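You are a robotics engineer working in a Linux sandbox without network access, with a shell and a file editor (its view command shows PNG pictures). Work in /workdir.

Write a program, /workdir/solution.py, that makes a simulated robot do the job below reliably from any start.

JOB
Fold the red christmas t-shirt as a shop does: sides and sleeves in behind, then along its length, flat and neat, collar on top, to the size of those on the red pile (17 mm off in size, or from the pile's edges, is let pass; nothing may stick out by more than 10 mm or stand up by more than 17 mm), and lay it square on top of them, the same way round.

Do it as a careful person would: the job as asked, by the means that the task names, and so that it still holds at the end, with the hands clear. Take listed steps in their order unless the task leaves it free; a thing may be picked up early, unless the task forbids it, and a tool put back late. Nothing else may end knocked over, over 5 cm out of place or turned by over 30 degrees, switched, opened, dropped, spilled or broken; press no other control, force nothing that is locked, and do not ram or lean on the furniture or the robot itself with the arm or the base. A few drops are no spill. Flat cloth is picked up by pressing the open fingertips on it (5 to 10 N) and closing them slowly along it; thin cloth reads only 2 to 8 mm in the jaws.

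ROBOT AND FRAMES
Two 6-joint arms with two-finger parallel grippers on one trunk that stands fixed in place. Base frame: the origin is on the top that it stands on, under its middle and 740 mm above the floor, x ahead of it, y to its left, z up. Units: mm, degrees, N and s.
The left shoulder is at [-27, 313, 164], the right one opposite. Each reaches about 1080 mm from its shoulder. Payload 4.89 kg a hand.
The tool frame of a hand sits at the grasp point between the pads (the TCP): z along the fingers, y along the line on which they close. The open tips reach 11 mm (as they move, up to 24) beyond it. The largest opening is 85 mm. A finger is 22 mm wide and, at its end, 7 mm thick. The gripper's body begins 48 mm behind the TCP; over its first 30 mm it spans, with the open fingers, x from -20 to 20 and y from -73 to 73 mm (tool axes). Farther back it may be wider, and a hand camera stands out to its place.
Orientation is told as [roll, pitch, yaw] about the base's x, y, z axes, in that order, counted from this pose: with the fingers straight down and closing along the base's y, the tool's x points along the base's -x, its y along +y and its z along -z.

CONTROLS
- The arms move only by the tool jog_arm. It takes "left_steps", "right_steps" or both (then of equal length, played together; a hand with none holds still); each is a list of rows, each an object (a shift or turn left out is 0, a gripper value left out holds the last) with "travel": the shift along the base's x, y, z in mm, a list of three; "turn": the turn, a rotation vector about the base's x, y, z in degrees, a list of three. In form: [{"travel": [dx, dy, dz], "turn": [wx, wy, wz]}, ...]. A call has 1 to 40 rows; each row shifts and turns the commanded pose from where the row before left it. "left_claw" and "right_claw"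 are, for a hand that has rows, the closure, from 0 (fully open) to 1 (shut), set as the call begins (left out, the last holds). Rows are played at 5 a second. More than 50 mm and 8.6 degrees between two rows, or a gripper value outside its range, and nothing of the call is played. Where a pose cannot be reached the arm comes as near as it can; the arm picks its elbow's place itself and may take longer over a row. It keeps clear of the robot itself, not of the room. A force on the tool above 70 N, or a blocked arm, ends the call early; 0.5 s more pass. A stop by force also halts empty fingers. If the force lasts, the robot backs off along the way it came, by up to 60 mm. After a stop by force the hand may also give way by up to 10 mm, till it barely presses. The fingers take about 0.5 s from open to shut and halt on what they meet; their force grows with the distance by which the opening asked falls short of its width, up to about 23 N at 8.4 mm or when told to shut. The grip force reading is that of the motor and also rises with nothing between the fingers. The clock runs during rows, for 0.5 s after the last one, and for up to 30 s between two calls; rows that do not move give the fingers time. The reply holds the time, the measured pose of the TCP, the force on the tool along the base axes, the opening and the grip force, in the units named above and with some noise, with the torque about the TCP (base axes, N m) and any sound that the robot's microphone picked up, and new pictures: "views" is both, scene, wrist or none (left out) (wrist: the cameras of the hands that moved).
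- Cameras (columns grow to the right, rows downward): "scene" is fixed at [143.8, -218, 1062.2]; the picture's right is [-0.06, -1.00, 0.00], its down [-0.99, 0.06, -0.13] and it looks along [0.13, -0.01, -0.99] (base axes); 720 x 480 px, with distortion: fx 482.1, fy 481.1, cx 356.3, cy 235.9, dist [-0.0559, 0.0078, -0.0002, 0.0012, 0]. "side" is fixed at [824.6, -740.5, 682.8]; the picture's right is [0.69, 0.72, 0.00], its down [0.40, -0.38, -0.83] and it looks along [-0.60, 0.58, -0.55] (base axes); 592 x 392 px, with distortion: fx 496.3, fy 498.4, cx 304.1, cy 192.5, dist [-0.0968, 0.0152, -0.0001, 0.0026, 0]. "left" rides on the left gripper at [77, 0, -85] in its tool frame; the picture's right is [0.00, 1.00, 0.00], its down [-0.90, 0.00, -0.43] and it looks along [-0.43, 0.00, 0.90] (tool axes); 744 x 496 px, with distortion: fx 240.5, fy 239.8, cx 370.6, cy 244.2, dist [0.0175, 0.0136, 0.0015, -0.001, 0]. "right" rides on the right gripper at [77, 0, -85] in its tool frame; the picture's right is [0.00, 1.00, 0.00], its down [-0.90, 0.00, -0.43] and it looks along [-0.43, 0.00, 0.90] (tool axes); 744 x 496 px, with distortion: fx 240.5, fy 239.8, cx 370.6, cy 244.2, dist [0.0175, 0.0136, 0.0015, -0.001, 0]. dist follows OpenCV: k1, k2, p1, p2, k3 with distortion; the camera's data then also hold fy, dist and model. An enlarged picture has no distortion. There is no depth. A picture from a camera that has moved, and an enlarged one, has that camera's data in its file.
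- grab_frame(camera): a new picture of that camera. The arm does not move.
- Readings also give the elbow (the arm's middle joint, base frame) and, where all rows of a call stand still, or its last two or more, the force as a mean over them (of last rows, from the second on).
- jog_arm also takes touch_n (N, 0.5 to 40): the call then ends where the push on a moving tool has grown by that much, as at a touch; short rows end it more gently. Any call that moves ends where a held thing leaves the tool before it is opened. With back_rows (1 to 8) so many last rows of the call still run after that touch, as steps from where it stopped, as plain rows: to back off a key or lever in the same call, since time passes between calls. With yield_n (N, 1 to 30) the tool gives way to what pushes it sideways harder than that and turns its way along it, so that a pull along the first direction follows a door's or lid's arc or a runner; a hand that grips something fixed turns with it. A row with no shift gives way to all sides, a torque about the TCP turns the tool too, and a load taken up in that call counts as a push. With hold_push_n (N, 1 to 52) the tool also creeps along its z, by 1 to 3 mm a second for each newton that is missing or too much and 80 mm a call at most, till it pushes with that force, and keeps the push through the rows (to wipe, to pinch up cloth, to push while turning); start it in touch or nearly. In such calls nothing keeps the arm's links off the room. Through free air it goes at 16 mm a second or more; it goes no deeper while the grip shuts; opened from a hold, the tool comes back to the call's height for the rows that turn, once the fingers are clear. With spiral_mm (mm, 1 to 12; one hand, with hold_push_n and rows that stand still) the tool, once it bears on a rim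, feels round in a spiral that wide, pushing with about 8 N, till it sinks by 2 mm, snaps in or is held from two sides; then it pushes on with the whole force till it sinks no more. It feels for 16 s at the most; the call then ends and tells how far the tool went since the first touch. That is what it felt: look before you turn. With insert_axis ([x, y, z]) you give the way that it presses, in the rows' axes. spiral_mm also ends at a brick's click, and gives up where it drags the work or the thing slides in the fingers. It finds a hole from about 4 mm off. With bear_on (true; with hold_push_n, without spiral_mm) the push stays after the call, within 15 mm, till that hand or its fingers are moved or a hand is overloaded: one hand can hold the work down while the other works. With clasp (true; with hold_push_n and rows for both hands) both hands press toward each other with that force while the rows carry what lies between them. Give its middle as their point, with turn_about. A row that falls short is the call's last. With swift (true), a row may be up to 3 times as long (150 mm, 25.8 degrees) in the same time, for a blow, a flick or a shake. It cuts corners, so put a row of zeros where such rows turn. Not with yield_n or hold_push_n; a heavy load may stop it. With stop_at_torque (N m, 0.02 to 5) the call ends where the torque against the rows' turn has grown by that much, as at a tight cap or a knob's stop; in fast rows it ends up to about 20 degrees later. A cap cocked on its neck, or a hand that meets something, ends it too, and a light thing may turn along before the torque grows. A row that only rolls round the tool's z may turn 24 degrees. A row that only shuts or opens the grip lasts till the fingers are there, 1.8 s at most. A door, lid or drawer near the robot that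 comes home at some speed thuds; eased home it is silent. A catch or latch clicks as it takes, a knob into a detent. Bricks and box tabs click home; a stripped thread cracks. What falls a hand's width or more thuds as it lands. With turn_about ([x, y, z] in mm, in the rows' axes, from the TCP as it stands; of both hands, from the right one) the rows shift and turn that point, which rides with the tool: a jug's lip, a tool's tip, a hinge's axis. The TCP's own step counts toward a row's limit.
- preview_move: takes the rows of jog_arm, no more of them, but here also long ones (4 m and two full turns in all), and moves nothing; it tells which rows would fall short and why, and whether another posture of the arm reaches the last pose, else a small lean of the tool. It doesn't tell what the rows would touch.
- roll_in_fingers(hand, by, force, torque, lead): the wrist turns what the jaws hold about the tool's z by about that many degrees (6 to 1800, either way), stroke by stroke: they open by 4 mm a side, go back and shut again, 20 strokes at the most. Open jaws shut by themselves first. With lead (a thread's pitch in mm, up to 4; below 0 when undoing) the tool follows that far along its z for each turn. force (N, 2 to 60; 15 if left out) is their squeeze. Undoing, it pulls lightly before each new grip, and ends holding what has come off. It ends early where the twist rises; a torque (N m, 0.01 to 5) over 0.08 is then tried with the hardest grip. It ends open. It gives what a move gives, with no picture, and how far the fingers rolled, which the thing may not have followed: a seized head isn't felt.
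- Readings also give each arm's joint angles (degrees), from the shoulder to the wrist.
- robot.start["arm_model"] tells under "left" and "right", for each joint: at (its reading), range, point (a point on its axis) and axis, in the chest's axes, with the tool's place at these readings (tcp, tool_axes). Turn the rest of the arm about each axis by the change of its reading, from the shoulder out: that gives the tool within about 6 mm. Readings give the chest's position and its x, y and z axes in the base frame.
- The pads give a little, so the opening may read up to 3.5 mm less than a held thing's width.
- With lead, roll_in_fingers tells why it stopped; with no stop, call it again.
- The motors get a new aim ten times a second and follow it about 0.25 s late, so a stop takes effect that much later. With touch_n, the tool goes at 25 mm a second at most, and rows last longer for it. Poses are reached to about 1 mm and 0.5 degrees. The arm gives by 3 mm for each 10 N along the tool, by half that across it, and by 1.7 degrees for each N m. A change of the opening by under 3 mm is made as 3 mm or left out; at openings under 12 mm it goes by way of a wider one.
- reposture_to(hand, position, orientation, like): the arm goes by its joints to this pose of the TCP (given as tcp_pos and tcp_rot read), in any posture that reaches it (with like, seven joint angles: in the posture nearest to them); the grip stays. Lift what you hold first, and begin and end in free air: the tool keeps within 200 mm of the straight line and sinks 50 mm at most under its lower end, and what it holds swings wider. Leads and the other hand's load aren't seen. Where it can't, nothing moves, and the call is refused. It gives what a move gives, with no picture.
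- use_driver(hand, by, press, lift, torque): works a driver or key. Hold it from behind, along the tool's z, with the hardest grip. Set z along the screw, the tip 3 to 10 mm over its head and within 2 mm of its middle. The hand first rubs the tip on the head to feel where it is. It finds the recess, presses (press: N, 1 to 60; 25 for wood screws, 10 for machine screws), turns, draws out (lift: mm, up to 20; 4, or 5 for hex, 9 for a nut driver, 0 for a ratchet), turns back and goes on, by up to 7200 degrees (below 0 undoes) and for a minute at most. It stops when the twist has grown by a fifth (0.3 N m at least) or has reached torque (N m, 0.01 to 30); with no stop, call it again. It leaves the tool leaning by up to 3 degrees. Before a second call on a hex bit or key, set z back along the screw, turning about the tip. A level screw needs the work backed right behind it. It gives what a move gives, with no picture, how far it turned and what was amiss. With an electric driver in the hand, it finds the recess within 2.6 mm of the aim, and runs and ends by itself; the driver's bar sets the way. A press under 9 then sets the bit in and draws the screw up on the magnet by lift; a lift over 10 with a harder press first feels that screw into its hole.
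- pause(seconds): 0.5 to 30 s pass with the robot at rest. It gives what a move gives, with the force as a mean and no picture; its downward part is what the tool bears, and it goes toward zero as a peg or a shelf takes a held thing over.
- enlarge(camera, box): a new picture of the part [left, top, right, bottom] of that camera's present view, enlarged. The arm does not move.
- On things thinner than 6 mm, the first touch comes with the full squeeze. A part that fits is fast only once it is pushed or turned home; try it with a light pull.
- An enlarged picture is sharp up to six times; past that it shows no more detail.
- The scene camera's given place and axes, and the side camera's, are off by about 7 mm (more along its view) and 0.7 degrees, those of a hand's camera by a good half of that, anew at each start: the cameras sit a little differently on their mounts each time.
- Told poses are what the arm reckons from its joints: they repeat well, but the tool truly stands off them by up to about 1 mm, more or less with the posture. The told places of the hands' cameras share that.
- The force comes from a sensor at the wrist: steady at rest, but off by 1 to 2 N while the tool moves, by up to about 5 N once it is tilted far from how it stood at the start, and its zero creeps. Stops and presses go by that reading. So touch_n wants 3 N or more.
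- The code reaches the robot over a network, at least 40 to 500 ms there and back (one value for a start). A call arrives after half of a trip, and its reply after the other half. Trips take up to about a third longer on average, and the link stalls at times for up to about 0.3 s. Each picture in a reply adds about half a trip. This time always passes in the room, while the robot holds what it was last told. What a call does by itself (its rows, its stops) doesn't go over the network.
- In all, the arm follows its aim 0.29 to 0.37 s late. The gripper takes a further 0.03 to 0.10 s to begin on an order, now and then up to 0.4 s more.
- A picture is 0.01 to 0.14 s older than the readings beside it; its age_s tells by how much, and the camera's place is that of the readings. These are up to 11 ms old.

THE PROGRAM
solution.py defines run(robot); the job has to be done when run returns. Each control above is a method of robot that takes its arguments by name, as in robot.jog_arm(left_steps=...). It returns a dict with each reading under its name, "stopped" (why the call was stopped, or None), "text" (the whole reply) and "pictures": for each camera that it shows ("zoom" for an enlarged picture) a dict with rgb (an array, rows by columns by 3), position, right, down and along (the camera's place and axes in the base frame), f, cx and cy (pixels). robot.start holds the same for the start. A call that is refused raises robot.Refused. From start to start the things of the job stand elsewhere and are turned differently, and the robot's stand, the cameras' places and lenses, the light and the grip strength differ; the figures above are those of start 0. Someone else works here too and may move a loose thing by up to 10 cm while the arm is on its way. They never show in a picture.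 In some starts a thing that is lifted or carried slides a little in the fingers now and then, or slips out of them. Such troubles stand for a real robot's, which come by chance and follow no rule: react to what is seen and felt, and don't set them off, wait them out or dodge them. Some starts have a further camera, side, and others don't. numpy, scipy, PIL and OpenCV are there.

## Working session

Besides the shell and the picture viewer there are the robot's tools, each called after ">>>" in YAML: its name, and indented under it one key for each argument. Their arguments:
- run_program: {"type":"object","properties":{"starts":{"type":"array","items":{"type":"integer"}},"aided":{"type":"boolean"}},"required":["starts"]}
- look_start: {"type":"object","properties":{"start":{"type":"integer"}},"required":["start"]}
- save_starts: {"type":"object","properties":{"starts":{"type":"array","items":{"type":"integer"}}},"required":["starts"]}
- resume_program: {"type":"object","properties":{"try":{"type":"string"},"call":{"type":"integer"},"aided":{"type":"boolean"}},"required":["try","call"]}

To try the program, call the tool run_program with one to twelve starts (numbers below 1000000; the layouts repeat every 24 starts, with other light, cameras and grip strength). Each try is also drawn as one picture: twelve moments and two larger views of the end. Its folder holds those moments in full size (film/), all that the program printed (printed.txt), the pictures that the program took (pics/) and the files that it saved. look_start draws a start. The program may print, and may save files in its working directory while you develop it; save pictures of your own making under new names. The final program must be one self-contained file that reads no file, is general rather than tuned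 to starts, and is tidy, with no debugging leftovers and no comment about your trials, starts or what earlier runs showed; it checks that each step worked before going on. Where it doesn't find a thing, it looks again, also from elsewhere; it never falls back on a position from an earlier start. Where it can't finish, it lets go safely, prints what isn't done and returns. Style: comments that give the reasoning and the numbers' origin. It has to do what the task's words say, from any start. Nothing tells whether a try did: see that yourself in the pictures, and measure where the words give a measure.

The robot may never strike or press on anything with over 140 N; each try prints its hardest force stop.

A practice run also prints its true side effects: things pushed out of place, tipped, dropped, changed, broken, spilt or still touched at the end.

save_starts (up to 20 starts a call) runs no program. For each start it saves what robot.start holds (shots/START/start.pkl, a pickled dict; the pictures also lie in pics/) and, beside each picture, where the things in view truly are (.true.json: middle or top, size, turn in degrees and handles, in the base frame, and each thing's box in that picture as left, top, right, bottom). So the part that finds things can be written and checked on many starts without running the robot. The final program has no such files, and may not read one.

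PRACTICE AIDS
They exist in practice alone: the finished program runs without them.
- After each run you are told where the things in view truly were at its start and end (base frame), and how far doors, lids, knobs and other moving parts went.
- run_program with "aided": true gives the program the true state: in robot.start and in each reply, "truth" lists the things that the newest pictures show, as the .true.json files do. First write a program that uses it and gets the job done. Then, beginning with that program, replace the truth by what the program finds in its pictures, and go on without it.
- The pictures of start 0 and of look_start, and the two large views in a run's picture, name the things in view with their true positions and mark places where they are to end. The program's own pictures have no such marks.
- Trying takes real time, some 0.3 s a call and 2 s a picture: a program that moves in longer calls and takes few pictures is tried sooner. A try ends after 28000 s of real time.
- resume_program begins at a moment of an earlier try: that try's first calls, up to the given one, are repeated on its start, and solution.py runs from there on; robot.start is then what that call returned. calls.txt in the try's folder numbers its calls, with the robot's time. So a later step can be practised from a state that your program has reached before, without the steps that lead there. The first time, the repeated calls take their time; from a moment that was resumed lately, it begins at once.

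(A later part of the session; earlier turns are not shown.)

```bash
cd /workdir && cat src/a_head.py src/b_arm.py src/c_move.py
```

```text
import contextlib
import itertools
from collections import namedtuple

import cv2
import numpy as np
from scipy import ndimage, optimize, spatial, stats
from scipy.spatial.transform import Rotation

HANDS = ("left", "right")
UP = np.array([0.0, 0.0, 1.0])


class Trouble(Exception):
    """A step did not work; the caller looks again and decides anew."""


class Missed(Trouble):
    """The fingers caught no cloth and have left it as it lay."""


class Unheld(Missed):
    """Not even a first hold on the shirt was found."""


class Unseen(Trouble):
    """The shirt is nowhere on the table."""


def unit(v):
    v = np.asarray(v, float)
    return v / (np.linalg.norm(v, axis=-1, keepdims=True) + 1e-9)


def heading(degrees):
    return np.stack([np.cos(np.radians(degrees)), np.sin(np.radians(degrees))], -1)


def angle(v):
    return np.degrees(np.arctan2(v[..., 1], v[..., 0]))


def wrap(degrees):
    return (degrees + 180) % 360 - 180


def across(v):
    """v turned a quarter turn anticlockwise."""
    return np.stack([-v[..., 1], v[..., 0]], -1)


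def length(v):
    return np.linalg.norm(v, axis=-1)


# ---------------------------------------------------------------------------
# The arms' shape. A hand's pose is six numbers: the place of the shut
# fingertips, the yaw, and the lean (degrees towards x and y) of the wrist.
# ---------------------------------------------------------------------------

TIP = 24.0                      # shut fingertips beyond the TCP (data sheet)
BASES = np.array([[60.0, 420.0, 0.0], [60.0, -420.0, 0.0]])
# Link lengths as robot.start["arm_model"] gives them.
SHOULDER_Z, UPPER_ARM, FOREARM, WRIST_OFFSET, WRIST_LINK, TOOL_LINK = 164, 425, 392.2, 133.3, 100, 242


def tool_axes(pose):
    yaw, lean = np.radians(pose[..., 3]), np.radians(pose[..., 4:6])
    tilt = length(lean)[..., None] + 1e-9
    k = np.concatenate([across(lean), 0 * tilt], -1) / tilt

    def tilted(x, y):
        v = np.stack([x, y, 0 * x], -1)
        along = (k * v).sum(-1, keepdims=True)
        return v * np.cos(tilt) + np.cross(k, v) * np.sin(tilt) + k * along * (1 - np.cos(tilt))

    x, y = tilted(-np.cos(yaw), -np.sin(yaw)), tilted(-np.sin(yaw), np.cos(yaw))
    return x, y, np.cross(x, y)


def tcp_frame(pose):
    """The TCP's place, and its turn counted from the fingers-down pose."""
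    x, y, z = tool_axes(pose)
    return pose[..., :3] - TIP * z, Rotation.from_matrix(np.stack([-x, y, -z], -1))


# Each link is a row of balls: (name, radius, count). The radii are those at
# which preview_move begins to report that the arm would meet the robot.
LINKS = [("shoulder", 90, 2), ("upper", 70, 8), ("elbow", 55, 3), ("forearm", 48, 9),
         ("wrist1", 44, 4), ("wrist2", 44, 3), ("wrist3", 44, 3), ("body", 38, 2),
         ("knuckles", 15, 5), ("finger", 11, 3), ("finger", 11, 3), ("camera", 15, 2),
         ("load", 0, 3)]
BALL_LINK = np.array([name for name, _, n in LINKS for _ in range(n)])
BALL_RADIUS = np.array([float(r) for _, r, n in LINKS for _ in range(n)])
# The robot's fixed parts: both bases, and the foot, bracket and pole between them.
STAND = [((60, 420, 20), (60, 420, 175), 100, 3), ((60, -420, 20), (60, -420, 175), 100, 3),
         ((0, 0, 10), (0, 0, 50), 55, 2), ((-80, 0, 78), (25, 0, 78), 28, 4),
         ((-8, 0, 80), (-200, 0, 790), 38, 18)]
STAND_BALLS = np.concatenate([np.linspace(a, b, n) for a, b, _, n in STAND])
STAND_RADIUS = np.array([float(r) for _, _, r, n in STAND for _ in range(n)])


def arm_shape(hand, pose, gap):
    """The arm's balls, and how far (about mm) its joints are from their ends."""
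    x, y, z = tool_axes(pose)
    side = (-1, 1)[hand]
    tcp = pose[..., :3] - TIP * z
    wrist3 = tcp - TOOL_LINK * z
    out = (wrist3 - BASES[hand])[..., :2]
    swing = angle(out) - side * np.degrees(np.arcsin(np.minimum(WRIST_OFFSET / length(out), 1)))
    ahead = np.concatenate([heading(swing), 0 * swing[..., None]], -1)
    inward = side * np.cross(UP, ahead)
    link = unit(side * np.cross(z, inward))
    wrist2 = wrist3 - WRIST_LINK * link
    shoulder = BASES[hand] + SHOULDER_Z * UP + 0 * tcp
    far, high = ((wrist2 - shoulder) * ahead).sum(-1), (wrist2 - shoulder)[..., 2]
    reach = np.hypot(far, high)
    rise = np.arctan2(high, far) + np.arccos(np.clip(
        (UPPER_ARM ** 2 + reach ** 2 - FOREARM ** 2) / (2 * UPPER_ARM * reach), -1, 1))
    elbow = shoulder + UPPER_ARM * (np.cos(rise)[..., None] * ahead + np.sin(rise)[..., None] * UP)
    wrist1 = wrist2 - WRIST_OFFSET * inward
    roll = np.degrees(np.arctan2(-(y * link).sum(-1), -(x * link).sum(-1)))
    roll = pose[..., 3] - swing + wrap(roll - pose[..., 3] + swing)
    knuckle, finger, end = (42 + 18 * gap / 85) * y, (gap / 2 + 6) * y, (12 - 12 * gap / 85) * z
    ends = [(shoulder + 70 * inward, shoulder + 142 * inward),
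            (shoulder + 138 * inward, elbow + 138 * inward),
            (elbow + 150 * inward, elbow + 7 * inward), (elbow + 7 * inward, wrist1 + 7 * inward),
            (wrist1 - 10 * inward, wrist2), (wrist2 - 20 * link, wrist3 - 30 * link),
            (wrist3 - 15 * z, tcp - 165 * z), (tcp - 130 * z, tcp - 95 * z),
            (tcp - 63 * z - knuckle, tcp - 63 * z + knuckle),
            (tcp - 35 * z + finger, tcp + end + finger), (tcp - 35 * z - finger, tcp + end - finger),
            (tcp + 80 * x - 92 * z, tcp + 50 * x - 110 * z), (pose[..., :3] - 40 * UP, pose[..., :3] - 140 * UP)]
    balls = np.concatenate([np.linspace(a, b, n, axis=-2) for (a, b), (_, _, n) in zip(ends, LINKS)], -2)
    # A nearly straight elbow is slow, and the last joint ends at 175 degrees.
    slack = np.stack([810 - reach, reach - 130, 2 * (172 - np.abs(roll)), 2 * (165 - np.abs(swing))], -1)
    return balls, slack


def least_distances(loaded):
    """For each ball of the arms, how near each ball of the robot may come.
    The load is the folded shirt that hangs under a hand."""
    n = len(BALL_RADIUS)
    least = np.tile(BALL_RADIUS, 2)[:, None] + np.r_[BALL_RADIUS, BALL_RADIUS, STAND_RADIUS]
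    root, load = np.isin(BALL_LINK, ("shoulder", "upper")), BALL_LINK == "load"
    arm = root | np.isin(BALL_LINK, ("elbow", "forearm"))
    hand = ~arm & ~load & (BALL_LINK != "wrist1")
    tested = np.zeros(least.shape, bool)
    tested[:n, n:2 * n] = np.outer(~load, ~load) | loaded * (np.outer(load, root) | np.outer(root, load))
    for k in (0, n):
        tested[k:k + n, k:k + n] = np.outer(hand | loaded * load, root)
        tested[k:k + n, 2 * n:] = (~root & ~load)[:, None]
    # Two arms that move together lag unequally; the long links sweep widest.
    least[:n, n:2 * n] += 10 + 25 * np.logical_or.outer(*[arm & ~root] * 2)
    least[np.tile(load, 2)] -= 12   # cloth needs none of the margin that the robot keeps
    return np.where(tested, least, -1e3)


LEAST = least_distances(False), least_distances(True)
MAY_TOUCH = np.tile(np.isin(BALL_LINK, ("finger", "load")), 2)


def crowding(poses, gaps, walls, loaded, margin):
    """For pairs of poses [n, 2, 6]: a penalty for links that come nearer than
    the margin to anything, its slope by each pose, and each pair's least room."""
    nudged = poses[None] + 0.1 * np.r_[np.zeros((1, 6)), np.eye(6)][:, None, None]
    shapes = [arm_shape(h, nudged[:, :, h], gaps[h]) for h in (0, 1)]
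    balls = np.concatenate([s[0][0] for s in shapes], 1)
    count, n = balls.shape[:2]
    others = np.concatenate([balls, np.broadcast_to(STAND_BALLS, (count,) + STAND_BALLS.shape)], 1)
    square = ((balls ** 2).sum(-1)[:, :, None] + (others ** 2).sum(-1)[:, None]
              - 2 * balls @ others.transpose(0, 2, 1))
    s, i, j = np.nonzero(square < np.maximum(LEAST[loaded] + margin, 0) ** 2 - 1e-3)
    apart = balls[s, i] - others[s, j]
    depth = LEAST[loaded][i, j] + margin - length(apart)
    push = np.zeros(others.shape)
    np.add.at(push, (s, i), -2 * depth[:, None] * unit(apart))
    np.add.at(push, (s, j), 2 * depth[:, None] * unit(apart))
    push, penalty, worst = push[:, :n], (depth ** 2).sum(), np.zeros(count)
    np.maximum.at(worst, s, depth)
    radius = np.tile(BALL_RADIUS, 2)
    for normal, offset in walls + [(-UP, 0.0)]:
        depth = np.maximum(balls @ normal + radius + margin - offset, 0)
        if normal[2]:
            depth[:, MAY_TOUCH] = 0
        push += 2 * depth[..., None] * normal
        penalty, worst = penalty + (depth ** 2).sum(), np.maximum(worst, depth.max(1))
    slope = np.zeros(poses.shape)
    for h, (moved, slack) in enumerate(shapes):
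        depth = np.maximum(margin - slack[0], 0)
        penalty, worst = penalty + (depth ** 2).sum(), np.maximum(worst, depth.max(1))
        slope[:, h] = 10 * (np.einsum("ksbx,sbx->sk", moved[1:] - moved[0], push[:, h * n // 2:(h + 1) * n // 2])
                            - np.einsum("ksb,sb->sk", slack[1:] - slack[0], 2 * depth))
    return penalty, slope, margin - worst


# How far a waypoint may give to make room, at the same cost each: mm in x, y,
# z, then degrees of yaw, of lean across and of lean along the closing line.
PINCHING = (0, 0, 0, 5, 12, 3)
TIPPING = (0, 0, 0, 10, 12, 3)
SLIDING = (0, 0, 0, 40, 15, 15)
HOLDING = (0, 0, 0, 5, 15, 15)
ALOFT = (0, 0, 0, 12, 30, 30)
VIEWING = (25, 25, 15, 15, 5, 5)
PASSING = (100, 100, 30, 60, 30, 30)
IDLE = (150, 150, 80, 90, 30, 30)


def at(place, z, yaw, lean=(0, 0), give=HOLDING):
    """A waypoint: a pose, followed by how far it may give."""
    return np.r_[place[0], place[1], z, yaw, lean, give].astype(float)


def make_room(way, gaps, walls, loaded=False, margin=14.0, behind=False):
    """Bend waypoints [n, 2, 12] as little as needed for the whole way to be
    free. Gives the poses, the cost of the bending and the least room."""
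    wish, count = way[..., :6], len(way)
    basis = np.einsum("nhk,kl->nhkl", way[..., 6:], np.eye(6))
    basis[..., 4, 4:] = way[..., 10:11] * heading(wish[..., 3])
    basis[..., 5, 4:] = way[..., 11:12] * heading(wish[..., 3] + 90)
    step = np.diff(wish, axis=0)
    travel = length(step[..., :3]) + 2 * length(step[..., 3:])
    along = np.concatenate([[0]] + [k + np.arange(1, m + 1) / m for k, m in
                                    enumerate(np.ceil(travel.max(1) / 70 + 0.1))])
    blend = np.maximum(1 - np.abs(along[:, None] - np.arange(count)), 0)
    # A change of 10 degrees in 100 mm costs as much as one unit of give.
    stiff = np.r_[0, 0, 0, 0.3, 1, 1] / (travel[..., None] + 10)

    def bent(x):
        return np.einsum("nhk,nhkl->nhl", x.reshape(count, 2, 6), basis)

    def cost(x):
        bend = bent(x)
        penalty, slope, _ = crowding(np.einsum("sn,nhk->shk", blend, wish + bend), gaps, walls, loaded, margin)
        slope = np.einsum("sn,shk->nhk", blend, slope) / 4
        change = np.diff(bend, axis=0)
        slope[1:] += 2 * stiff * change
        slope[:-1] -= 2 * stiff * change
        return (x @ x + penalty / 4 + (stiff * change ** 2).sum(),
                2 * x + np.einsum("nhl,nhkl->nhk", slope, basis).ravel())

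    # Close to its own base an arm has to lean outwards, so the search starts there;
    # with a load, also towards the other arm, which swings the shoulder out of its way.
    # Or the arm reaches round behind its base, and leaves the front to the other.
    out = wish[..., :2] - BASES[:, :2]
    lean = unit(out + (100, 0) - loaded * BASES[:, :2]) * np.maximum(300 + 50 * loaded - length(out), 0)[..., None] / 5
    if behind:
        close = np.clip((230 - length(out)) / 100, 0, 1)[..., None]
        lean += close * (np.sign(BASES[:, :2]) * (-22, -12) - lean) + close[:, ::-1] * (45, 0)
    first = np.zeros(wish.shape)
    first[..., 4:] = np.einsum("nhkl,nhl->nhk", basis[..., 4:, 4:], lean) / np.maximum(way[..., 10:], 15) ** 2
    first = first.ravel() if loaded else min(first.ravel(), 0 * first.ravel(), key=lambda x: cost(x)[0])
    best = optimize.minimize(cost, first, jac=True, method="L-BFGS-B",
                             options={"maxiter": 90, "ftol": 1e-4})
    poses = wish + bent(best.x)
    room = crowding(np.einsum("sn,nhk->shk", blend, poses), gaps, walls, loaded, margin)[2]
    if not way[0, :, 6:].any():     # from a tight place, any way that is no tighter will do
        room = room - min(room[0] - 1, 0)
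    return poses, best.fun, room.min()

# ---------------------------------------------------------------------------
# Moving the arms
# ---------------------------------------------------------------------------

OPEN = 85.0                     # the largest opening
CLEAR = 90.0                    # fingertips this high pass over any heap of one shirt
Choice = namedtuple("Choice", "cost way hands gap")


def parked(hand, yaw=0.0):
    """Out of the way: ahead of the arm's own base and above all cloth, and so
    far out that its shoulder is swung away from the table's middle."""
    return at((340, 1.35 * BASES[hand, 1]), 260, yaw, give=IDLE)


def lowest(pose, gap):
    """The z of a pose at which its fingers touch the table. A leaning fingertip
    (22 mm wide) touches with its corner, and open fingers are shorter than
    shut ones by about gap^2 / 900."""
    sideways, lengthways = np.abs(heading(pose[3] + np.array([0, 90])) @ np.radians(pose[4:6]))
    return 11 * sideways + (gap / 2 + 5) * lengthways - gap ** 2 / 900


class Arms:
    """Both arms, with the poses and openings that were last asked of them."""

    def __init__(self, robot):
        self.robot, self.reply = robot, robot.start
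        self.poses, self.gaps, self.holding, self.walls = np.zeros((2, 6)), [OPEN, OPEN], [], []
        self.read_back()

    def reading(self, hand, name):
        return np.asarray(self.reply[HANDS[hand] + "_" + name], float)

    def read_back(self):
        """Take the measured poses for the commanded ones."""
        for hand in (0, 1):
            turn = Rotation.from_euler("xyz", self.reading(hand, "tcp_rot"), degrees=True)
            back = turn.apply(UP)
            lean = unit(back[:2]) * np.degrees(np.arccos(min(back[2], 1)))
            yaw = (Rotation.from_rotvec([*across(lean), 0], degrees=True).inv() * turn).as_rotvec(degrees=True)[2]
            yaw = self.poses[hand, 3] + wrap(yaw - self.poses[hand, 3])
            self.poses[hand] = np.r_[self.reading(hand, "tcp_pos") - TIP * back, yaw, lean]

    def here(self, hand, shift=(0, 0, 0), give=HOLDING):
        return np.r_[self.poses[hand] + np.r_[shift, 0, 0, 0], give]

    @staticmethod
    def rows(poses, step, turn_step):
        """Both hands' rows from the first pair of poses through the others."""
        rows, frames = [[], []], [tcp_frame(p) for p in poses[0]]
        for start, end in zip(poses, poses[1:]):
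            change = end - start
            turn = np.abs(change[:, 3]) + length(change[:, 4:])
            count = int(np.ceil(max((length(change[:, :3]) + 0.45 * turn).max() / step, turn.max() / turn_step) - 0.001))
            for k in range(1, count + 1):
                for hand in (0, 1):
                    place, rot = tcp_frame(start[hand] + change[hand] * k / count)
                    rows[hand].append({"travel": (place - frames[hand][0]).tolist(),
                                       "turn": (rot * frames[hand][1].inv()).as_rotvec(degrees=True).tolist()})
                    frames[hand] = place, rot
        return rows

    def in_reach(self, poses):
        """Whether the robot's own check passes the way from here too."""
        for coarse in (1, 1.5, 2, 3, 5):
            left, right = self.rows([self.poses, *poses], 45 * coarse, 10 * coarse)
            if len(left) <= 40:
                break
        text = self.robot.preview_move(left_steps=left, right_steps=right)["text"] if left else ""
        if "fall short" in text: log("    preview", len(left), text[:350])  # DEV
        return "fall short" not in text

    def plan(self, tracks):
        """A free way from here through {hand: waypoints}, and its cost. A hand
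        without a track steps aside if it is empty and in the way."""
        count = len(next(iter(tracks.values())))
        way = []
        for hand in (0, 1):
            aside = HOLDING if hand in self.holding or self.poses[hand, 2] < CLEAR - 5 else (150, 150, 0, 90, 30, 30)
            way.append([self.here(hand, give=np.zeros(6))]
                       + list(tracks.get(hand, [self.here(hand, give=aside)] * count)))
        # The balls are only a likeness: where the robot objects, more room is left.
        for margin in (14, 26, 40):
            poses, cost, room = make_room(np.stack(way, 1), self.gaps, self.walls, False, margin)
            if room < 0:
                break
            if self.in_reach(poses[1:]):
                return poses[1:], cost
        raise Trouble("there is no free way")

    def play(self, poses, step=45, gaps=(), rest=0, mend=True, **options):
        """Go through pairs of poses, by at most `step` mm a row, with new
        openings {hand: gap}; then stand still for `rest` rows."""
        for hand in gaps:
            self.gaps[hand] = gaps[hand]
        rows = [some + [{}] * max(rest, not some) for some in self.rows([self.poses, *poses], step, 8)]
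        self.poses, short = poses[-1].copy(), False
        for k in range(0, len(rows[0]), 40):
            for hand, name in enumerate(HANDS):
                options.update({name + "_steps": rows[hand][k:k + 40], name + "_claw": 1 - self.gaps[hand] / OPEN})
            self.reply = self.robot.jog_arm(**options)
            trace_reply(self)  # DEV
            short |= "out of reach" in self.reply["text"]
            if self.reply["stopped"]:
                self.read_back()
                if "touch_n" in options:
                    return
                raise Trouble("a move ended early: %s" % self.reply["stopped"])
        if short:
            # Falling short on the way does no harm if the hands get there in the end.
            self.read_back()
            off = np.abs(self.poses - poses[-1]).max()
            log("short", self.poses - poses[-1])  # DEV
            if off > (25 if mend else 5):
                raise Trouble("a place is out of reach")
            if off > 2 and mend:
                self.play(poses[-1:], mend=False)

    def move(self, tracks, **options):
        self.play(self.plan(tracks)[0], **options)

    def shift(self, shifts, **options):
        """Short straight moves: {hand: [dx, dy, dz]}."""
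        self.move({hand: [self.here(hand, shift)] for hand, shift in shifts.items()}, **options)

    def way_to(self, goals):
        """Poses by which empty hands go up, over and through {hand: waypoints};
        where that way is barred, they go higher or by their parking places."""
        rise = {h: self.here(h, (0, 0, max(0, CLEAR - self.poses[h, 2])), ALOFT) for h in goals}
        tries = []
        for detour in (0, 1, 2):
            tracks = {}
            for h, goal in goals.items():
                via = [np.r_[rise[h][:6] + (goal[0] - rise[h])[:6] * t, PASSING] for t in (1 / 3, 2 / 3)]
                for point in via:
                    point[2], point[8] = max(point[2], CLEAR + 20) + 120 * (detour == 1), 0
                    if detour == 2:
                        point[:3] = parked(h)[:3]
                tracks[h] = [rise[h], *via, *goal]
            try:
                tries.append(self.plan(tracks))
            except Trouble:
                continue
            if tries[-1][1] < 20:
                break
        if not tries:
            raise Trouble("there is no free way")
        return min(tries, key=lambda found: found[1])[0]

    def choices(self, way, gap, orders=None, loaded=False, margin=14.0, behind=False):
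        """Share out the tracks of a way [n, 1 or 2, 12] among the hands. The
        jaws close alike at yaws half a turn apart, so those are tried too.
        Gives each Choice that can be bent to be free, the least strained first."""
        way, choices = np.array(way), []
        for order in orders or ([(0, 1), (1, 0)] if way.shape[1] == 2 else [(0,), (1,)]):
            if len(order) == 2 and (way[:, order[1], 1] - way[:, order[0], 1]).max() > 150:
                continue            # the arms would cross
            turned = []
            for k, hand in enumerate(order):
                options = [way[:, k] + np.eye(12)[3] * 180 * n for n in range(-3, 4)]
                turned.append([t for t in options if arm_shape(hand, t[:, :6], gap)[1][:, 2].min() > -70])
            for tracks in itertools.product(*turned):
                pairs = np.array([[self.here(h) if h in self.holding else parked(h) for h in (0, 1)]] * len(way))
                pairs[:, order] = np.stack(tracks, 1)
                pairs[..., :6], cost, room = make_room(pairs, [gap, gap], self.walls, loaded, margin, behind)
                if room >= 5:
                    cost += sum(abs(pairs[0, h, 3] - self.poses[h, 3]) for h in order) / 200
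                    choices.append(Choice(cost, pairs, list(order), gap))
        return sorted(choices, key=lambda choice: choice.cost)

    def choose(self, way, gap, orders=None):
        for choice in self.choices(way, gap, orders):
            log("choice", choice.cost, choice.hands)  # DEV
            return choice
        raise Trouble("the hands can't reach there")

    def approach(self, choice):
        """Poses by which the hands come to the choice's first waypoints."""
        first, hands = choice.way[0], choice.hands
        goals = {h: [np.r_[first[h, :2], max(CLEAR, first[h, 2] + 60), first[h, 3:6], ALOFT], first[h]] for h in hands}
        for other in {0, 1} - set(hands) - set(self.holding):
            goals[other] = [first[other]] * 2
        for hand in hands:
            self.gaps[hand] = choice.gap
        return self.way_to(goals)

    def press(self, choice, thickness=0.0, force=7.5):
        """Press the fingertips on the cloth at the choice's first waypoints."""
        hands, gap = choice.hands, choice.gap
        *over, last = self.approach(choice)

        def down_to(z):
            target = last.copy()
            for h in hands:
                target[h, 2] += z + thickness + lowest(last[h], gap)
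            return target

        def pushes():
            return np.array([self.reading(h, "wrist_force")[2] for h in hands])

        self.play([*over, down_to(30), down_to(8), down_to(0)])
        # The arm gives 0.3 mm a newton. Loose cloth gives more and a leaning
        # finger may jam, so each step tells how long the next has to be.
        stiffness = np.full(len(hands), 3.3)
        for _ in range(12):
            before = pushes()
            good = (before > 0.67 * force) & (before < 1.5 * force)
            if good.all():
                return
            step = np.where(good, 0, np.clip((force - before) / stiffness, -3, np.where(before > 2.5, 1.6, 3)))
            target = self.poses.copy()
            target[hands, 2] -= step
            with contextlib.suppress(Trouble):      # a stop by force backs off by itself
                self.play([target])
            stiffness = np.clip(np.abs(pushes() - before) / (np.abs(step) + 0.01), 0.8, 20)

    def sweep(self, hands, gap, inward):
        """Shut the pressed jaws in short steps, while the hands follow so that
        one finger stands still and the other sweeps the cloth `inward` against it."""
        start = self.poses.copy()
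        for opening in np.r_[np.arange(gap - 11, 14, -11), 0]:
            target = start.copy()
            target[hands, :3] += np.r_[inward * (gap - max(opening, 10)) / 2, (gap ** 2 - opening ** 2) / 900]
            self.play([target], gaps={h: opening for h in hands}, rest=3 * (opening == 0))
        self.holding += hands

    def pinch(self, choice, outward, thickness=0.0, least=0.8):
        """Press and close; `outward` points from each hold to the cloth's edge.
        The jaws then have to read more than `least`."""
        hands, gap = choice.hands, choice.gap
        self.press(choice, thickness)
        target = self.poses.copy()
        target[hands, 2] += [lowest(target[h], 0) - lowest(target[h], gap) for h in hands]
        self.play([target], gaps={h: 0 for h in hands}, rest=3)
        self.holding += hands
        if not self.holds(least):
            self.release(30 * outward, gap, hands, 20)
            raise Missed("the fingers did not catch the cloth")

    def holds(self, least=0.8):
        # Empty jaws read 0; this cloth reads 1.5 mm or more.
        return all(self.reading(h, "finger_gap") > least for h in self.holding)

    def check_hold(self, least=0.8):
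        if not self.holds(least):
            raise Trouble("the cloth has slipped from a hand")

    def follow(self, way, **options):
        """Carry the cloth through pairs of waypoints."""
        self.move(dict(enumerate(zip(*way))), **options)
        self.check_hold()

    def stretch(self, most):
        """Draw the hands apart till the cloth is taut. Gives their distance."""
        apart = self.poses[0, :2] - self.poses[1, :2]
        shift = np.r_[unit(apart) * (most - length(apart)) / 2, 0]
        self.shift({0: shift, 1: -shift}, step=8, touch_n=3)
        self.read_back()
        self.check_hold()
        log("span", length(self.poses[0, :2] - self.poses[1, :2]))  # DEV
        return length(self.poses[0, :2] - self.poses[1, :2])

    def release(self, wipe=(0, 0), gap=30.0, hands=None, rise=0.0):
        """Open a little, and rise clear. The edge that was held stands between
        the jaws; a low stroke of each hand by `wipe` lays it down first."""
        hands = list(self.holding if hands is None else hands)
        self.holding = [h for h in self.holding if h not in hands]
        if hands:
            self.play([self.poses], gaps={h: gap for h in hands})
            self.move({h: [self.here(h, (*stroke, rise)), self.here(h, (*stroke, 50), ALOFT)]
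                       for h, stroke in zip(hands, np.broadcast_to(wipe, (len(hands), 2)))}, step=14)

    def set_down(self, place):
        """After trouble: lower whatever is still held at a place, let go and rise."""
        self.read_back()
        holding = [h for h in self.holding if self.reading(h, "finger_gap") > 0.5]
        if holding and self.poses[holding, 2].max() > CLEAR:
            shift = place - self.poses[holding, :2].mean(0)
            for tracks in ({h: [self.here(h, (0, 0, max(0, 450 - self.poses[h, 2])), ALOFT),
                                self.here(h, (*shift, max(0, 450 - self.poses[h, 2])), ALOFT),
                                self.here(h, (*shift, CLEAR - self.poses[h, 2]), ALOFT)] for h in holding},
                           {h: [self.here(h, (0, 0, CLEAR - self.poses[h, 2]), PASSING)] for h in holding}):
                with contextlib.suppress(Trouble):
                    self.move(tracks)
                    break
        with contextlib.suppress(Trouble):
            self.release(hands=[h for h in (0, 1) if h in self.holding or self.poses[h, 2] < CLEAR - 5])
```

```bash
cd /workdir && cat src/d_see.py src/e_table.py
```

```text
# ---------------------------------------------------------------------------
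# Seeing. Pictures are redrawn as maps of a level plane, in base coordinates.
# ---------------------------------------------------------------------------

CELL = 1.5                      # mm; about a hand camera's pixel from 360 mm
MAP = np.stack(np.meshgrid(np.arange(-150, 720, CELL), np.arange(-680, 680, CELL), indexing="ij"), -1)
SPACING = 4.0                   # mm between the points of an outline


class Frame:
    """A place and a direction on the table: w counts along it, u to its right."""

    def __init__(self, origin, axis):
        self.origin, self.axis = np.array(origin, float), unit(axis)
        self.right = -across(self.axis)

    def __call__(self, u, w):
        return self.origin + np.multiply.outer(u, self.right) + np.multiply.outer(w, self.axis)

    def local(self, points):
        return (points - self.origin) @ np.stack([self.right, self.axis], -1)


class Box(Frame):
    """The smallest rectangle round some points, its axis nearest to `hint`."""

    def __init__(self, points, hint):
        turn = cv2.minAreaRect(points.astype(np.float32))[2]
        axes = heading(turn + 90.0 * np.arange(4))
        super().__init__((0, 0), axes[np.argmax(axes @ hint)])
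        inside = self.local(points)
        self.origin = self(*(inside.min(0) + inside.max(0)) / 2)
        self.size = np.ptp(inside, axis=0)

    def corners(self, margin=0.0):
        return self(*(np.array([[-1, -1], [1, -1], [1, 1], [-1, 1]]) * (self.size / 2 + margin)).T)

    def distance(self, points):
        """How far points lie outside the rectangle (below 0 inside)."""
        out = np.abs(self.local(points)) - self.size / 2
        return length(np.maximum(out, 0)) + np.minimum(out.max(-1), 0)


def cells(points):
    """Points as OpenCV wants them on a map."""
    return np.round((points - MAP[0, 0]) / CELL)[..., ::-1].astype(np.int32)


def filled(polygon):
    return cv2.fillPoly(np.zeros(MAP.shape[:2], np.uint8), [cells(polygon)], 1) > 0


def resampled(loop):
    """A closed line as evenly spaced points, anticlockwise."""
    if (across(loop) * np.roll(loop, -1, 0)).sum() < 0:
        loop = loop[::-1]
    loop = np.r_[loop, loop[:1]]
    arc = np.r_[0, np.cumsum(length(np.diff(loop, axis=0)))]
    steps = np.arange(0, arc[-1] - SPACING / 2, SPACING)
    return np.stack([np.interp(steps, arc, loop[:, k]) for k in (0, 1)], -1)


def outward(loop, reach=2):
    return -across(unit(np.roll(loop, -reach, 0) - np.roll(loop, reach, 0)))


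def outlines(mask, least_area):
    """The outlines of a mask's patches, largest first."""
    found = cv2.findContours(mask.astype(np.uint8), cv2.RETR_EXTERNAL, cv2.CHAIN_APPROX_NONE)[0]
    loops = []
    for contour in sorted(found, key=cv2.contourArea, reverse=True):
        if cv2.contourArea(contour) * CELL ** 2 >= least_area:
            loop = MAP[contour[:, 0, 1], contour[:, 0, 0]]
            loop = resampled(ndimage.gaussian_filter1d(loop, 1.0, axis=0, mode="wrap"))
            loops.append(loop + outward(loop) * CELL / 2)   # the contour runs through the last cells inside
    return loops


def redness(rgb):
    """About 0.7 on the cloth and near 0 on the table, in light and shade alike."""
    return (rgb[..., 0] - rgb[..., 1:].max(-1)) / (rgb[..., 0] + 8)


RED = 0.3                       # the redness of an even mix of cloth and table


class View:
    """A picture with its camera; `mount` corrects the camera's told place
    (mm) and axes (degrees), and `balls` are the robot's links at the time."""

    def __init__(self, picture, mount=np.zeros(6), balls=STAND_BALLS, radii=STAND_RADIUS):
        self.picture, self.balls, self.radii = picture, balls, radii
        axes = np.stack([picture[k] for k in ("right", "down", "along")], -1)
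        self.place = picture["position"] + axes @ mount[:3]
        self.axes = axes @ Rotation.from_rotvec(mount[3:], degrees=True).as_matrix()
        self.maps = {}

    def pixels(self, points, z):
        p = self.picture
        ray = (points - self.place[:2]) @ self.axes[:2] + (z - self.place[2]) * self.axes[2]
        x, y = (ray[..., k] / np.maximum(ray[..., 2], 1) for k in (0, 1))
        k1, k2, p1, p2, k3 = p.get("dist", np.zeros(5))
        r2 = np.minimum(x * x + y * y, 5)
        scale = 1 + r2 * (k1 + r2 * (k2 + r2 * k3))
        return (p["f"] * (x * scale + 2 * p1 * x * y + p2 * (r2 + 2 * x * x)) + p["cx"],
                p.get("fy", p["f"]) * (y * scale + p1 * (r2 + 2 * y * y) + 2 * p2 * x * y) + p["cy"])

    def map(self, z):
        """The colours of the plane at height z; black outside the picture."""
        if z not in self.maps:
            columns, rows = (np.float32(v) for v in self.pixels(MAP, z))
            rgb = cv2.remap(np.float32(self.picture["rgb"]), columns, rows, cv2.INTER_LINEAR)
            self.maps[z] = cv2.GaussianBlur(rgb, (0, 0), 0.8)
        return self.maps[z]

    def red(self, z):
        return ndimage.binary_opening(redness(self.map(z)) > RED)

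    def shows(self, points, z):
        """Whether points are in the picture and not behind the robot."""
        columns, rows = self.pixels(points, z)
        height, width = self.picture["rgb"].shape[:2]
        rays = np.c_[points, np.full(len(points), z)] - self.place
        balls = self.balls - self.place
        depth = unit(rays) @ balls.T
        hidden = ((depth > self.radii + 40) & (depth < length(rays)[:, None])
                  & (length(balls) ** 2 - depth ** 2 < self.radii ** 2)).any(1)
        return ~hidden & (columns > 5) & (columns < width - 5) & (rows > 5) & (rows < height - 5)

    def onto(self, points, z, new_z):
        """Where points of the map at height z lie if they truly are at new_z."""
        return self.place[:2] + (points - self.place[:2]) * (new_z - self.place[2]) / (z - self.place[2])

    def trees(self, z):
        """The middles of the printed trees: green patches on a white disc."""
        rgb = self.map(z)
        green = (rgb[..., 1] - rgb[..., 0]) / (rgb[..., 1] + 8) > 0.13
        green &= rgb[..., 1] > rgb[..., 2]
        labels, count = ndimage.label(ndimage.binary_closing(ndimage.binary_opening(green), iterations=5))
        areas = np.bincount(labels.ravel()) * CELL ** 2
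        return [MAP[labels == k].mean(0) for k in range(1, count + 1) if 500 < areas[k] < 5000]


# ---------------------------------------------------------------------------
# The shirt and the pile
# ---------------------------------------------------------------------------

# Half of the shirt as it lies flat, measured in pictures: u from its middle
# line, w from its hem.
HEM_CORNER, ARMPIT, CUFF_CORNER = np.array([160.0, 0]), np.array([162.0, 257]), np.array([200.0, 250])
SLEEVE_TIP, SHOULDER, NECK = np.array([243.0, 338]), np.array([130.0, 400]), np.array([47.0, 437])
HALF = np.array([HEM_CORNER, ARMPIT, CUFF_CORNER, SLEEVE_TIP, SHOULDER, NECK, (25, 429), (0, 427)])
PATTERN = resampled(np.r_[HALF, HALF[-2::-1] * (-1, 1)])
PRINT_RADIUS, PRINT_W = 67.0, 280.0
FOLDED = np.array([182.0, 222.0])   # only to know the pile by; its size is then measured


def find_pile(view, z):
    """Among the printed trees, the one that a red rectangle surrounds best:
    (score from 0 to 1, the tree's place, the rectangle), or None."""
    u, w = (g.ravel() for g in np.meshgrid(np.arange(-125, 126, 6.0), np.arange(-145, 146, 6.0)))
    tree_w = -55.0                  # the tree lies this far from the pile's middle, away from the collar
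    out = np.maximum(np.abs(u) - FOLDED[0] / 2, np.abs(w) - FOLDED[1] / 2)
    disc = np.hypot(u, w - tree_w) - PRINT_RADIUS
    inside, outside = (out < -6) & (disc > 6) & (w < 90), (out > 8) | (disc < -8)
    red, best = view.red(z), None
    for tree in view.trees(z):
        for turn in range(0, 360, 4):
            frame = Frame(tree - tree_w * heading(turn), heading(turn))
            column, row = np.clip(cells(frame(u, w)), 0, np.array(red.shape[::-1]) - 1).T
            score = red[row, column][inside].mean() - red[row, column][outside].mean()
            if best is None or score > best[0]:
                best = score, tree, frame
    if best is None:
        return None
    return best[0], best[1], Box(best[2](*(FOLDED / 2 * [[-1, -1], [1, -1], [1, 1], [-1, 1]]).T), best[2].axis)


def depth_in(loop, points):
    """How far points lie inside an outline (below 0 outside)."""
    distance, nearest = spatial.cKDTree(loop).query(points)
    return distance * np.sign(((loop[nearest] - points) * outward(loop)[nearest]).sum(-1))


CLOTH_Z = 3.0                   # the height of a flat shirt's outline


class Sight:
    """The shirt in one picture: its outline, and which points of it are true
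    edges rather than the end of what shows."""

    def __init__(self, view, red, outline, seen):
        self.view, self.red, self.outline, self.seen = view, red, outline, seen
        self.middle = MAP[filled(outline)].mean(0)
        self.search, self.normals = spatial.cKDTree(outline), outward(outline)
        self.frame = self.off = None

    def compare(self, model, frame):
        """For each point of a model outline: its place, the nearest point of
        this outline, and how far off that is (99 if it is no such edge)."""
        points = frame(*model.T)
        off, nearest = self.search.query(points)
        facing = ((frame(*outward(model).T) - frame.origin) * self.normals[nearest]).sum(1)
        return points, nearest, np.where(self.seen[nearest] & (facing > 0.7), off, 99)

    def settle(self, model, frame, part=1.0):
        """Shift and turn a frame till that part of the model lies on the outline."""
        for tolerance in (20, 14, 10, 7, 7):
            points, nearest, off = self.compare(model, frame)
            weight, normal = part * np.exp(-(off / tolerance) ** 2 / 2), self.normals[nearest]
            middle = np.average(points, 0, part + np.zeros(len(points)))
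            rows = np.c_[normal, (across(points - middle) * normal).sum(1) / 200]
            error = ((self.outline[nearest] - points) * normal).sum(1)
            step = np.linalg.solve((rows.T * weight) @ rows + 0.5 * np.eye(3), (rows.T * weight) @ error)
            frame = Frame(frame.origin + step[:2] + across(frame.origin - middle) * step[2] / 200,
                          frame.axis + across(frame.axis) * step[2] / 200)
        return frame

    def find(self, model, part, frame):
        """Where a part of a model outline lies, near a frame; and the share of it that agrees."""
        frames = [self.settle(model, Frame(frame(0, w), frame.axis), part) for w in (0, -20, 20)]
        return max(((f, (self.compare(model, f)[2][part] < 6).mean()) for f in frames), key=lambda found: found[1])

    def guesses(self):
        """Frames in which 160 mm of the outline look like the pattern round a corner."""
        window, count = np.arange(-20, 21), len(self.outline)
        pieces = (self.outline @ (1, 1j))[(np.arange(count)[:, None] + window) % count]
        middles = pieces.mean(1)
        pieces = pieces - middles[:, None]
        for corner in [c * (side, 1) for c in (HEM_CORNER, SLEEVE_TIP, NECK) for side in (-1, 1)]:
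            piece = (PATTERN @ (1, 1j))[(np.argmin(length(PATTERN - corner)) + window) % len(PATTERN)]
            match = pieces @ np.conj(piece - piece.mean())
            misfit = (np.abs(pieces) ** 2).sum(1) - 2 * np.abs(match)
            dips = np.flatnonzero(misfit == ndimage.minimum_filter1d(misfit, 15, mode="wrap"))
            for k in dips[np.argsort(misfit[dips])][:4]:
                turn = match[k] / abs(match[k])
                origin = middles[k] - turn * piece.mean()
                yield Frame((origin.real, origin.imag), (-turn.imag, turn.real))

    def fit(self, flat_x, guesses):
        """Lay the flat pattern on the outline so that as much of it as possible
        agrees. Only between the two flat_x need the cloth lie flat."""
        self.seen = self.seen & (self.outline[:, 0] > flat_x[0])

        def score(frame):
            points, _, off = self.compare(PATTERN, frame)
            stray = depth_in(PATTERN, frame.local(self.outline)) < -25
            missing = (depth_in(self.outline, points) < -20) & (points[:, 0] > flat_x[0] + 30) & (points[:, 0] < flat_x[1])
            return np.exp(-(off / 8) ** 2 / 2).sum() - 0.3 * stray.sum() - 0.4 * missing.sum()

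        self.frame = max((self.settle(PATTERN, guess) for guess in guesses), key=score)
        self.off = self.compare(PATTERN, self.frame)[2]
        snap_sight(self)  # DEV

    def agreement(self, part):
        """The share of a part of the pattern that the outline follows."""
        return (self.off[part] < 9).sum() / max(len(self.off[part]), 1)

    def print_shows(self, frame):
        """Whether the cloth is not all red where the print would be."""
        inside = ndimage.binary_erosion(filled(self.outline), iterations=5)
        inside &= length(MAP - frame(0, PRINT_W)) < PRINT_RADIUS + 10
        return (inside & ~self.red).sum() * CELL ** 2 > 120

    def hem(self, flat_from):
        """A straight edge from whose ends two sides run off squarely, the
        trunk's width apart, can only be the hem. Gives those ends, or None."""
        line, count = self.outline, len(self.outline)
        sharp = self.sharpness(8)
        corners = np.flatnonzero((sharp == ndimage.maximum_filter1d(sharp, 13, mode="wrap")) & (sharp > 7))
        found = []
        for i, j in itertools.permutations(corners, 2):
            frame = Frame(line[i], across(line[j] - line[i]))
            bow = np.abs(frame.local(line[np.arange(i, i + (j - i) % count) % count])[:, 1]).max()
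            runs = np.array([i - np.arange(8, 26), j + np.arange(8, 26)]) % count
            sides = [frame.local(line[run if self.seen[run].all() else run[:10]]) for run in runs]
            slant = max(abs(angle(side[-1] - side[0]) - 90) for side in sides)
            width = sides[1][:, 0].mean() - sides[0][:, 0].mean()
            # Room is left for a turned corner, and for pleats along the trunk; for
            # deeper ones where the cloth is known not to be bunched up.
            pleats = 58 if min(line[i, 0], line[j, 0]) > flat_from + 80 > 0 else 30
            if bow < 32 and slant < 25 and -pleats < width - 2 * HEM_CORNER[0] < 12:
                found.append((bow + slant, i, j))
        return line[list(min(found)[1:])] if found else None

    def sharpness(self, reach):
        """How far each point stands out from the chord between its neighbours."""
        chord = (np.roll(self.outline, reach, 0) + np.roll(self.outline, -reach, 0)) / 2
        return ((self.outline - chord) * self.normals).sum(1)

    def tip(self, k):
        """Outline point k as a tip: its place and the way into the cloth."""
        near = self.outline[(k + np.arange(-12, 13)) % len(self.outline)]
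        return self.outline[k], unit(near.mean(0) - self.outline[k])

    def farthest(self, direction, near, reach):
        """The outline's tip in a direction, within reach of a place; or None."""
        close = length(self.outline - near) < reach
        if close.any():
            return self.tip(np.argmax(np.where(close, self.outline @ direction, -np.inf)))
        return None

    def corner(self, local):
        """The outline's tip at a corner of the pattern, if that corner lies flat."""
        place, near = self.frame(*local), length(PATTERN - local) < 50
        tip = self.farthest(self.frame(*unit(local - (0, 200))) - self.frame.origin, place, 50)
        if tip is None or not self.seen.any():
            return None
        # A pleat may have shifted the corner; it then still has the pattern's shape.
        off = spatial.cKDTree(self.outline[self.seen]).query(self.frame(*PATTERN[near].T) + tip[0] - place)[0]
        return tip if self.agreement(near) > 0.6 or (off < 8).mean() > 0.85 else None

    def tips(self):
        """The outline's tips, those that stand out most first."""
        score = length(self.outline - self.middle) + 2 * self.sharpness(10)
        score = np.where(ndimage.minimum_filter1d(self.seen, 5, mode="wrap"), score, 0)
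        peaks = np.flatnonzero((score == ndimage.maximum_filter1d(score, 21, mode="wrap")) & (score > 0))
        return [self.tip(k) for k in peaks[np.argsort(-score[peaks])]]


class Table:
    """The table's far end, the pile and the shirt, as the hand cameras show them."""

    def __init__(self, arms):
        self.arms, self.mounts = arms, np.zeros((2, 6))
        self.fence(520.0)           # room for a first look; the far side may be a wall
        views = [self.look(np.array([260.0, 110 * s]), 380, hand, 90 * s) for hand, s in ((0, 1), (1, -1))]
        self.find_end(views)
        self.top = 40.0             # a first guess at the pile's height
        self.search_pile(views)
        self.calibrate()
        self.measure_pile()

    def fence(self, wall):
        # A wall behind the robot is out of the cameras' sight; it can be no
        # nearer than the pole of the scene camera, which leans back to x = -205.
        self.wall = wall
        self.arms.walls = [(np.array([1.0, 0, 0]), wall - 8), (np.array([-1.0, 0, 0]), 205.0)]

    def look(self, place, z, hand=None, yaw=0.0):
        """A picture of a place, with the fingertips at height z. A lean of 15
        degrees and this lead put the place in the middle of what the fingers
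        leave free."""
        arms = self.arms
        if hand is None:
            hand = 1 - arms.holding[0] if arms.holding else int(place[1] < 0)
        tips = np.minimum(place + heading(yaw) * (63 + 0.14 * z), (self.wall - 130, np.inf))
        goals = {hand: at(tips, z, yaw, 15 * heading(yaw), VIEWING)}
        if 1 - hand not in arms.holding:
            goals[1 - hand] = parked(1 - hand, np.clip(arms.poses[1 - hand, 3], -100, 100))
        arms.gaps[hand] = OPEN
        arms.play(arms.way_to({h: [goal] for h, goal in goals.items()}), rest=1)
        arms.read_back()
        return self.view(hand)

    def view(self, hand):
        """A picture from where that hand is now; with no hand, the scene camera's."""
        arms, camera = self.arms, "scene" if hand is None else HANDS[hand]
        picture = arms.robot.grab_frame(camera=camera)["pictures"][camera]
        balls = np.concatenate([arm_shape(h, arms.poses[h], arms.gaps[h])[0] for h in (0, 1)] + [STAND_BALLS])
        # The radii hold a safety margin of about a fifth that hides nothing.
        return View(picture, np.zeros(6) if hand is None else self.mounts[hand], balls, 0.8 * np.r_[BALL_RADIUS, BALL_RADIUS, STAND_RADIUS])

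    def find_end(self, views):
        """The table ends where the colour steps most along x: at the dark foot
        of a wall, or at an edge beyond which the bluish floor shows."""
        part = (MAP[:, 0, 0] > 330)[:, None], np.abs(MAP[0, :, 1]) < 330
        part = np.ix_(np.flatnonzero(part[0]), np.flatnonzero(part[1])[::6])
        places, steps = MAP[part], []
        for view in views:
            rgb = view.map(0)[part]
            bare = view.shows(places.reshape(-1, 2), 0).reshape(places.shape[:2])
            bare = ndimage.binary_erosion(bare & (redness(rgb) < RED) & (rgb.min(-1) > 40), np.ones((9, 1)))
            step = ndimage.gaussian_filter1d(np.log(rgb + 5), 2, axis=0, order=1)
            steps.append(np.ma.masked_array(step, np.dstack([~bare] * 3)))
        steps = np.ma.concatenate(steps, 1)
        profile = np.ma.median(steps, axis=1).filled(0) * (steps.count(1) > 10)
        k = np.argmax(length(profile))
        red, _, blue = profile[max(k - 10, 0):k + 10].sum(0)
        self.end = places[k, 0, 0]
        # Blue gains about 18 % on red over an edge, and nothing on a wall.
        self.fence(2000.0 if blue - red > 0.08 else self.end - 8)
        # Up to here a hand can pinch: on the table, and with room for its knuckles.
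        self.reach = min(self.end - 20, self.wall - 70)
        log("end", self.end, float(blue - red))  # DEV

    def search_pile(self, views):
        """Find the pile in these pictures, or else in pictures from elsewhere."""
        places = [np.array([x, y]) for x in (180.0, 380.0) for y in (250.0, -250.0)]
        while True:
            found = [f for f in (find_pile(view, self.top) for view in views) if f and f[0] > 0.55]
            if found:
                _, self.tree, self.pile = max(found, key=lambda f: f[0])
                return
            if not places:
                raise Trouble("the pile is not to be seen")
            views = [self.look(places.pop(0), 380)]

    def calibrate(self):
        """Both cameras look at the pile's tree from several sides. That gives
        the errors of their mounts, and the pile's height."""
        # Near the robot, the tree is hidden from some sides by an arm's shoulder.
        sights, inwards = [], -np.sign(self.tree[1])
        stations = ((90, 320, 0, 80), (0, 220, -60, 180), (0, 220, -60, -20), (-90, 320, 0, 80),
                    (0, 300, -120, 80), (45, 260, -40, 120), (-45, 260, -40, 120), (0, 380, -100, 0))
        for hand in (0, 1):
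            count = len(sights)
            for yaw, z, ahead, aside in stations:
                place = np.array([max(self.tree[0], 220) + ahead, self.tree[1] + inwards * aside])
                with contextlib.suppress(Trouble):
                    view = self.look(place, z, hand, yaw * (1, -1)[hand])
                    sights += [(hand, view.picture, np.array(view.pixels(tree, self.top)))
                               for tree in view.trees(self.top) if length(tree - self.tree) < 30
                               and view.shows(tree + 32 * heading(np.arange(0.0, 360, 45)), self.top).all()]
                if len(sights) >= count + 4:
                    break

        def misfit(x):
            # The mounts err by about 4 mm and 0.4 degrees; a tree is found to 0.5 px.
            mounts = x[3:].reshape(2, 6)
            errors = [(View(picture, mounts[hand]).pixels(x[:2], x[2]) - pixel) / 0.5 for hand, picture, pixel in sights]
            return np.concatenate(errors + [(x[:3] - start[:3]) / (30, 30, 10), (mounts / [3, 3, 3, 0.3, 0.3, 0.3]).ravel()])

        start = np.r_[self.tree, self.top, np.zeros(12)]
        best = optimize.least_squares(misfit, start, loss="soft_l1", f_scale=2).x
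        self.tree, self.top, self.mounts = best[:2], best[2], best[3:].reshape(2, 6)
        log("calib", len(sights), best, misfit(best)[:2 * len(sights)] / 2)  # DEV

    def measure_pile(self):
        """The pile's top, from straight above, where its sides don't show."""
        for _ in range(3):
            view = self.look(self.pile.origin + (10, 0), 300)
            found = find_pile(view, self.top)
            if not found or found[0] < 0.55:
                self.search_pile([])
                continue
            moved = length(found[2].origin - self.pile.origin)
            _, self.tree, self.pile = found
            patch = outlines(view.red(self.top) & filled(self.pile.corners(14)), 0)[0]
            if moved < 40 and view.shows(patch, self.top).mean() > 0.9:
                self.pile = Box(patch, self.pile.axis)
                break
        # The shirt is folded on the other side of the table, beyond `border`.
        self.side = -np.sign(self.pile.origin[1])
        self.border = (self.side * self.pile.corners()[:, 1]).max()
        log("pile", self.pile.origin, float(angle(self.pile.axis)) - 90, self.pile.size, self.top, self.tree, self.pile.local(self.tree))  # DEV
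        snap("pile", view, self.top, self.pile.origin, 160, [self.pile.corners()])  # DEV

    def place(self, x, out):
        """The place at x, `out` mm to the working side."""
        return np.array([x, self.side * out], float)

    def can_pinch(self, places):
        """Whether open fingers (22 mm either way) stay on the table and off the pile."""
        return np.all((self.pile.distance(places) > 32) & (places[..., 0] < self.end - 14))

    def resting_place(self):
        """Where the shirt is put down after trouble."""
        return self.place(min(320, self.end - 130), self.border + 230)

    def sight(self, view, z=CLOTH_Z, near=None):
        """The largest red patch beside the pile, or the one at a place; or None."""
        corners = self.pile.corners(8)
        corners = np.r_[view.onto(corners, self.top, z), view.onto(self.pile.corners(14), 0, z)]
        pile = filled(cv2.convexHull(np.float32(corners))[:, 0])
        red = view.red(z)
        loops = outlines(red & ~pile, 3000)
        if not loops:
            return None
        outline = loops[0] if near is None else max(loops, key=lambda loop: depth_in(loop, near))
        beside = outline + 7 * outward(outline)
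        column, row = np.clip(cells(beside), 0, np.array(red.shape[::-1]) - 1).T
        seen = view.shows(beside, z) & ~pile[row, column] & (outline[:, 0] < self.end - 3)
        return Sight(view, red, outline, seen)

    def shirt(self, place, z=380, edge_z=CLOTH_Z, name="shirt"):
        """Look at the shirt; again if it is elsewhere or partly out of sight."""
        elsewhere = [self.place(x, out) for x, out in ((280, 250), (280, -50), (280, -330), (80, 200))]
        for _ in range(6):
            sight = self.sight(self.look(place, z), edge_z)
            if sight is None:
                if not elsewhere:
                    break
                place, z = elsewhere.pop(0), 380
            elif sight.seen.all() or length(sight.middle - place) < 70:
                sight.name, sight.z = name, edge_z  # DEV
                return sight
            else:
                place = sight.middle
        raise Unseen("the shirt is not to be seen")
```

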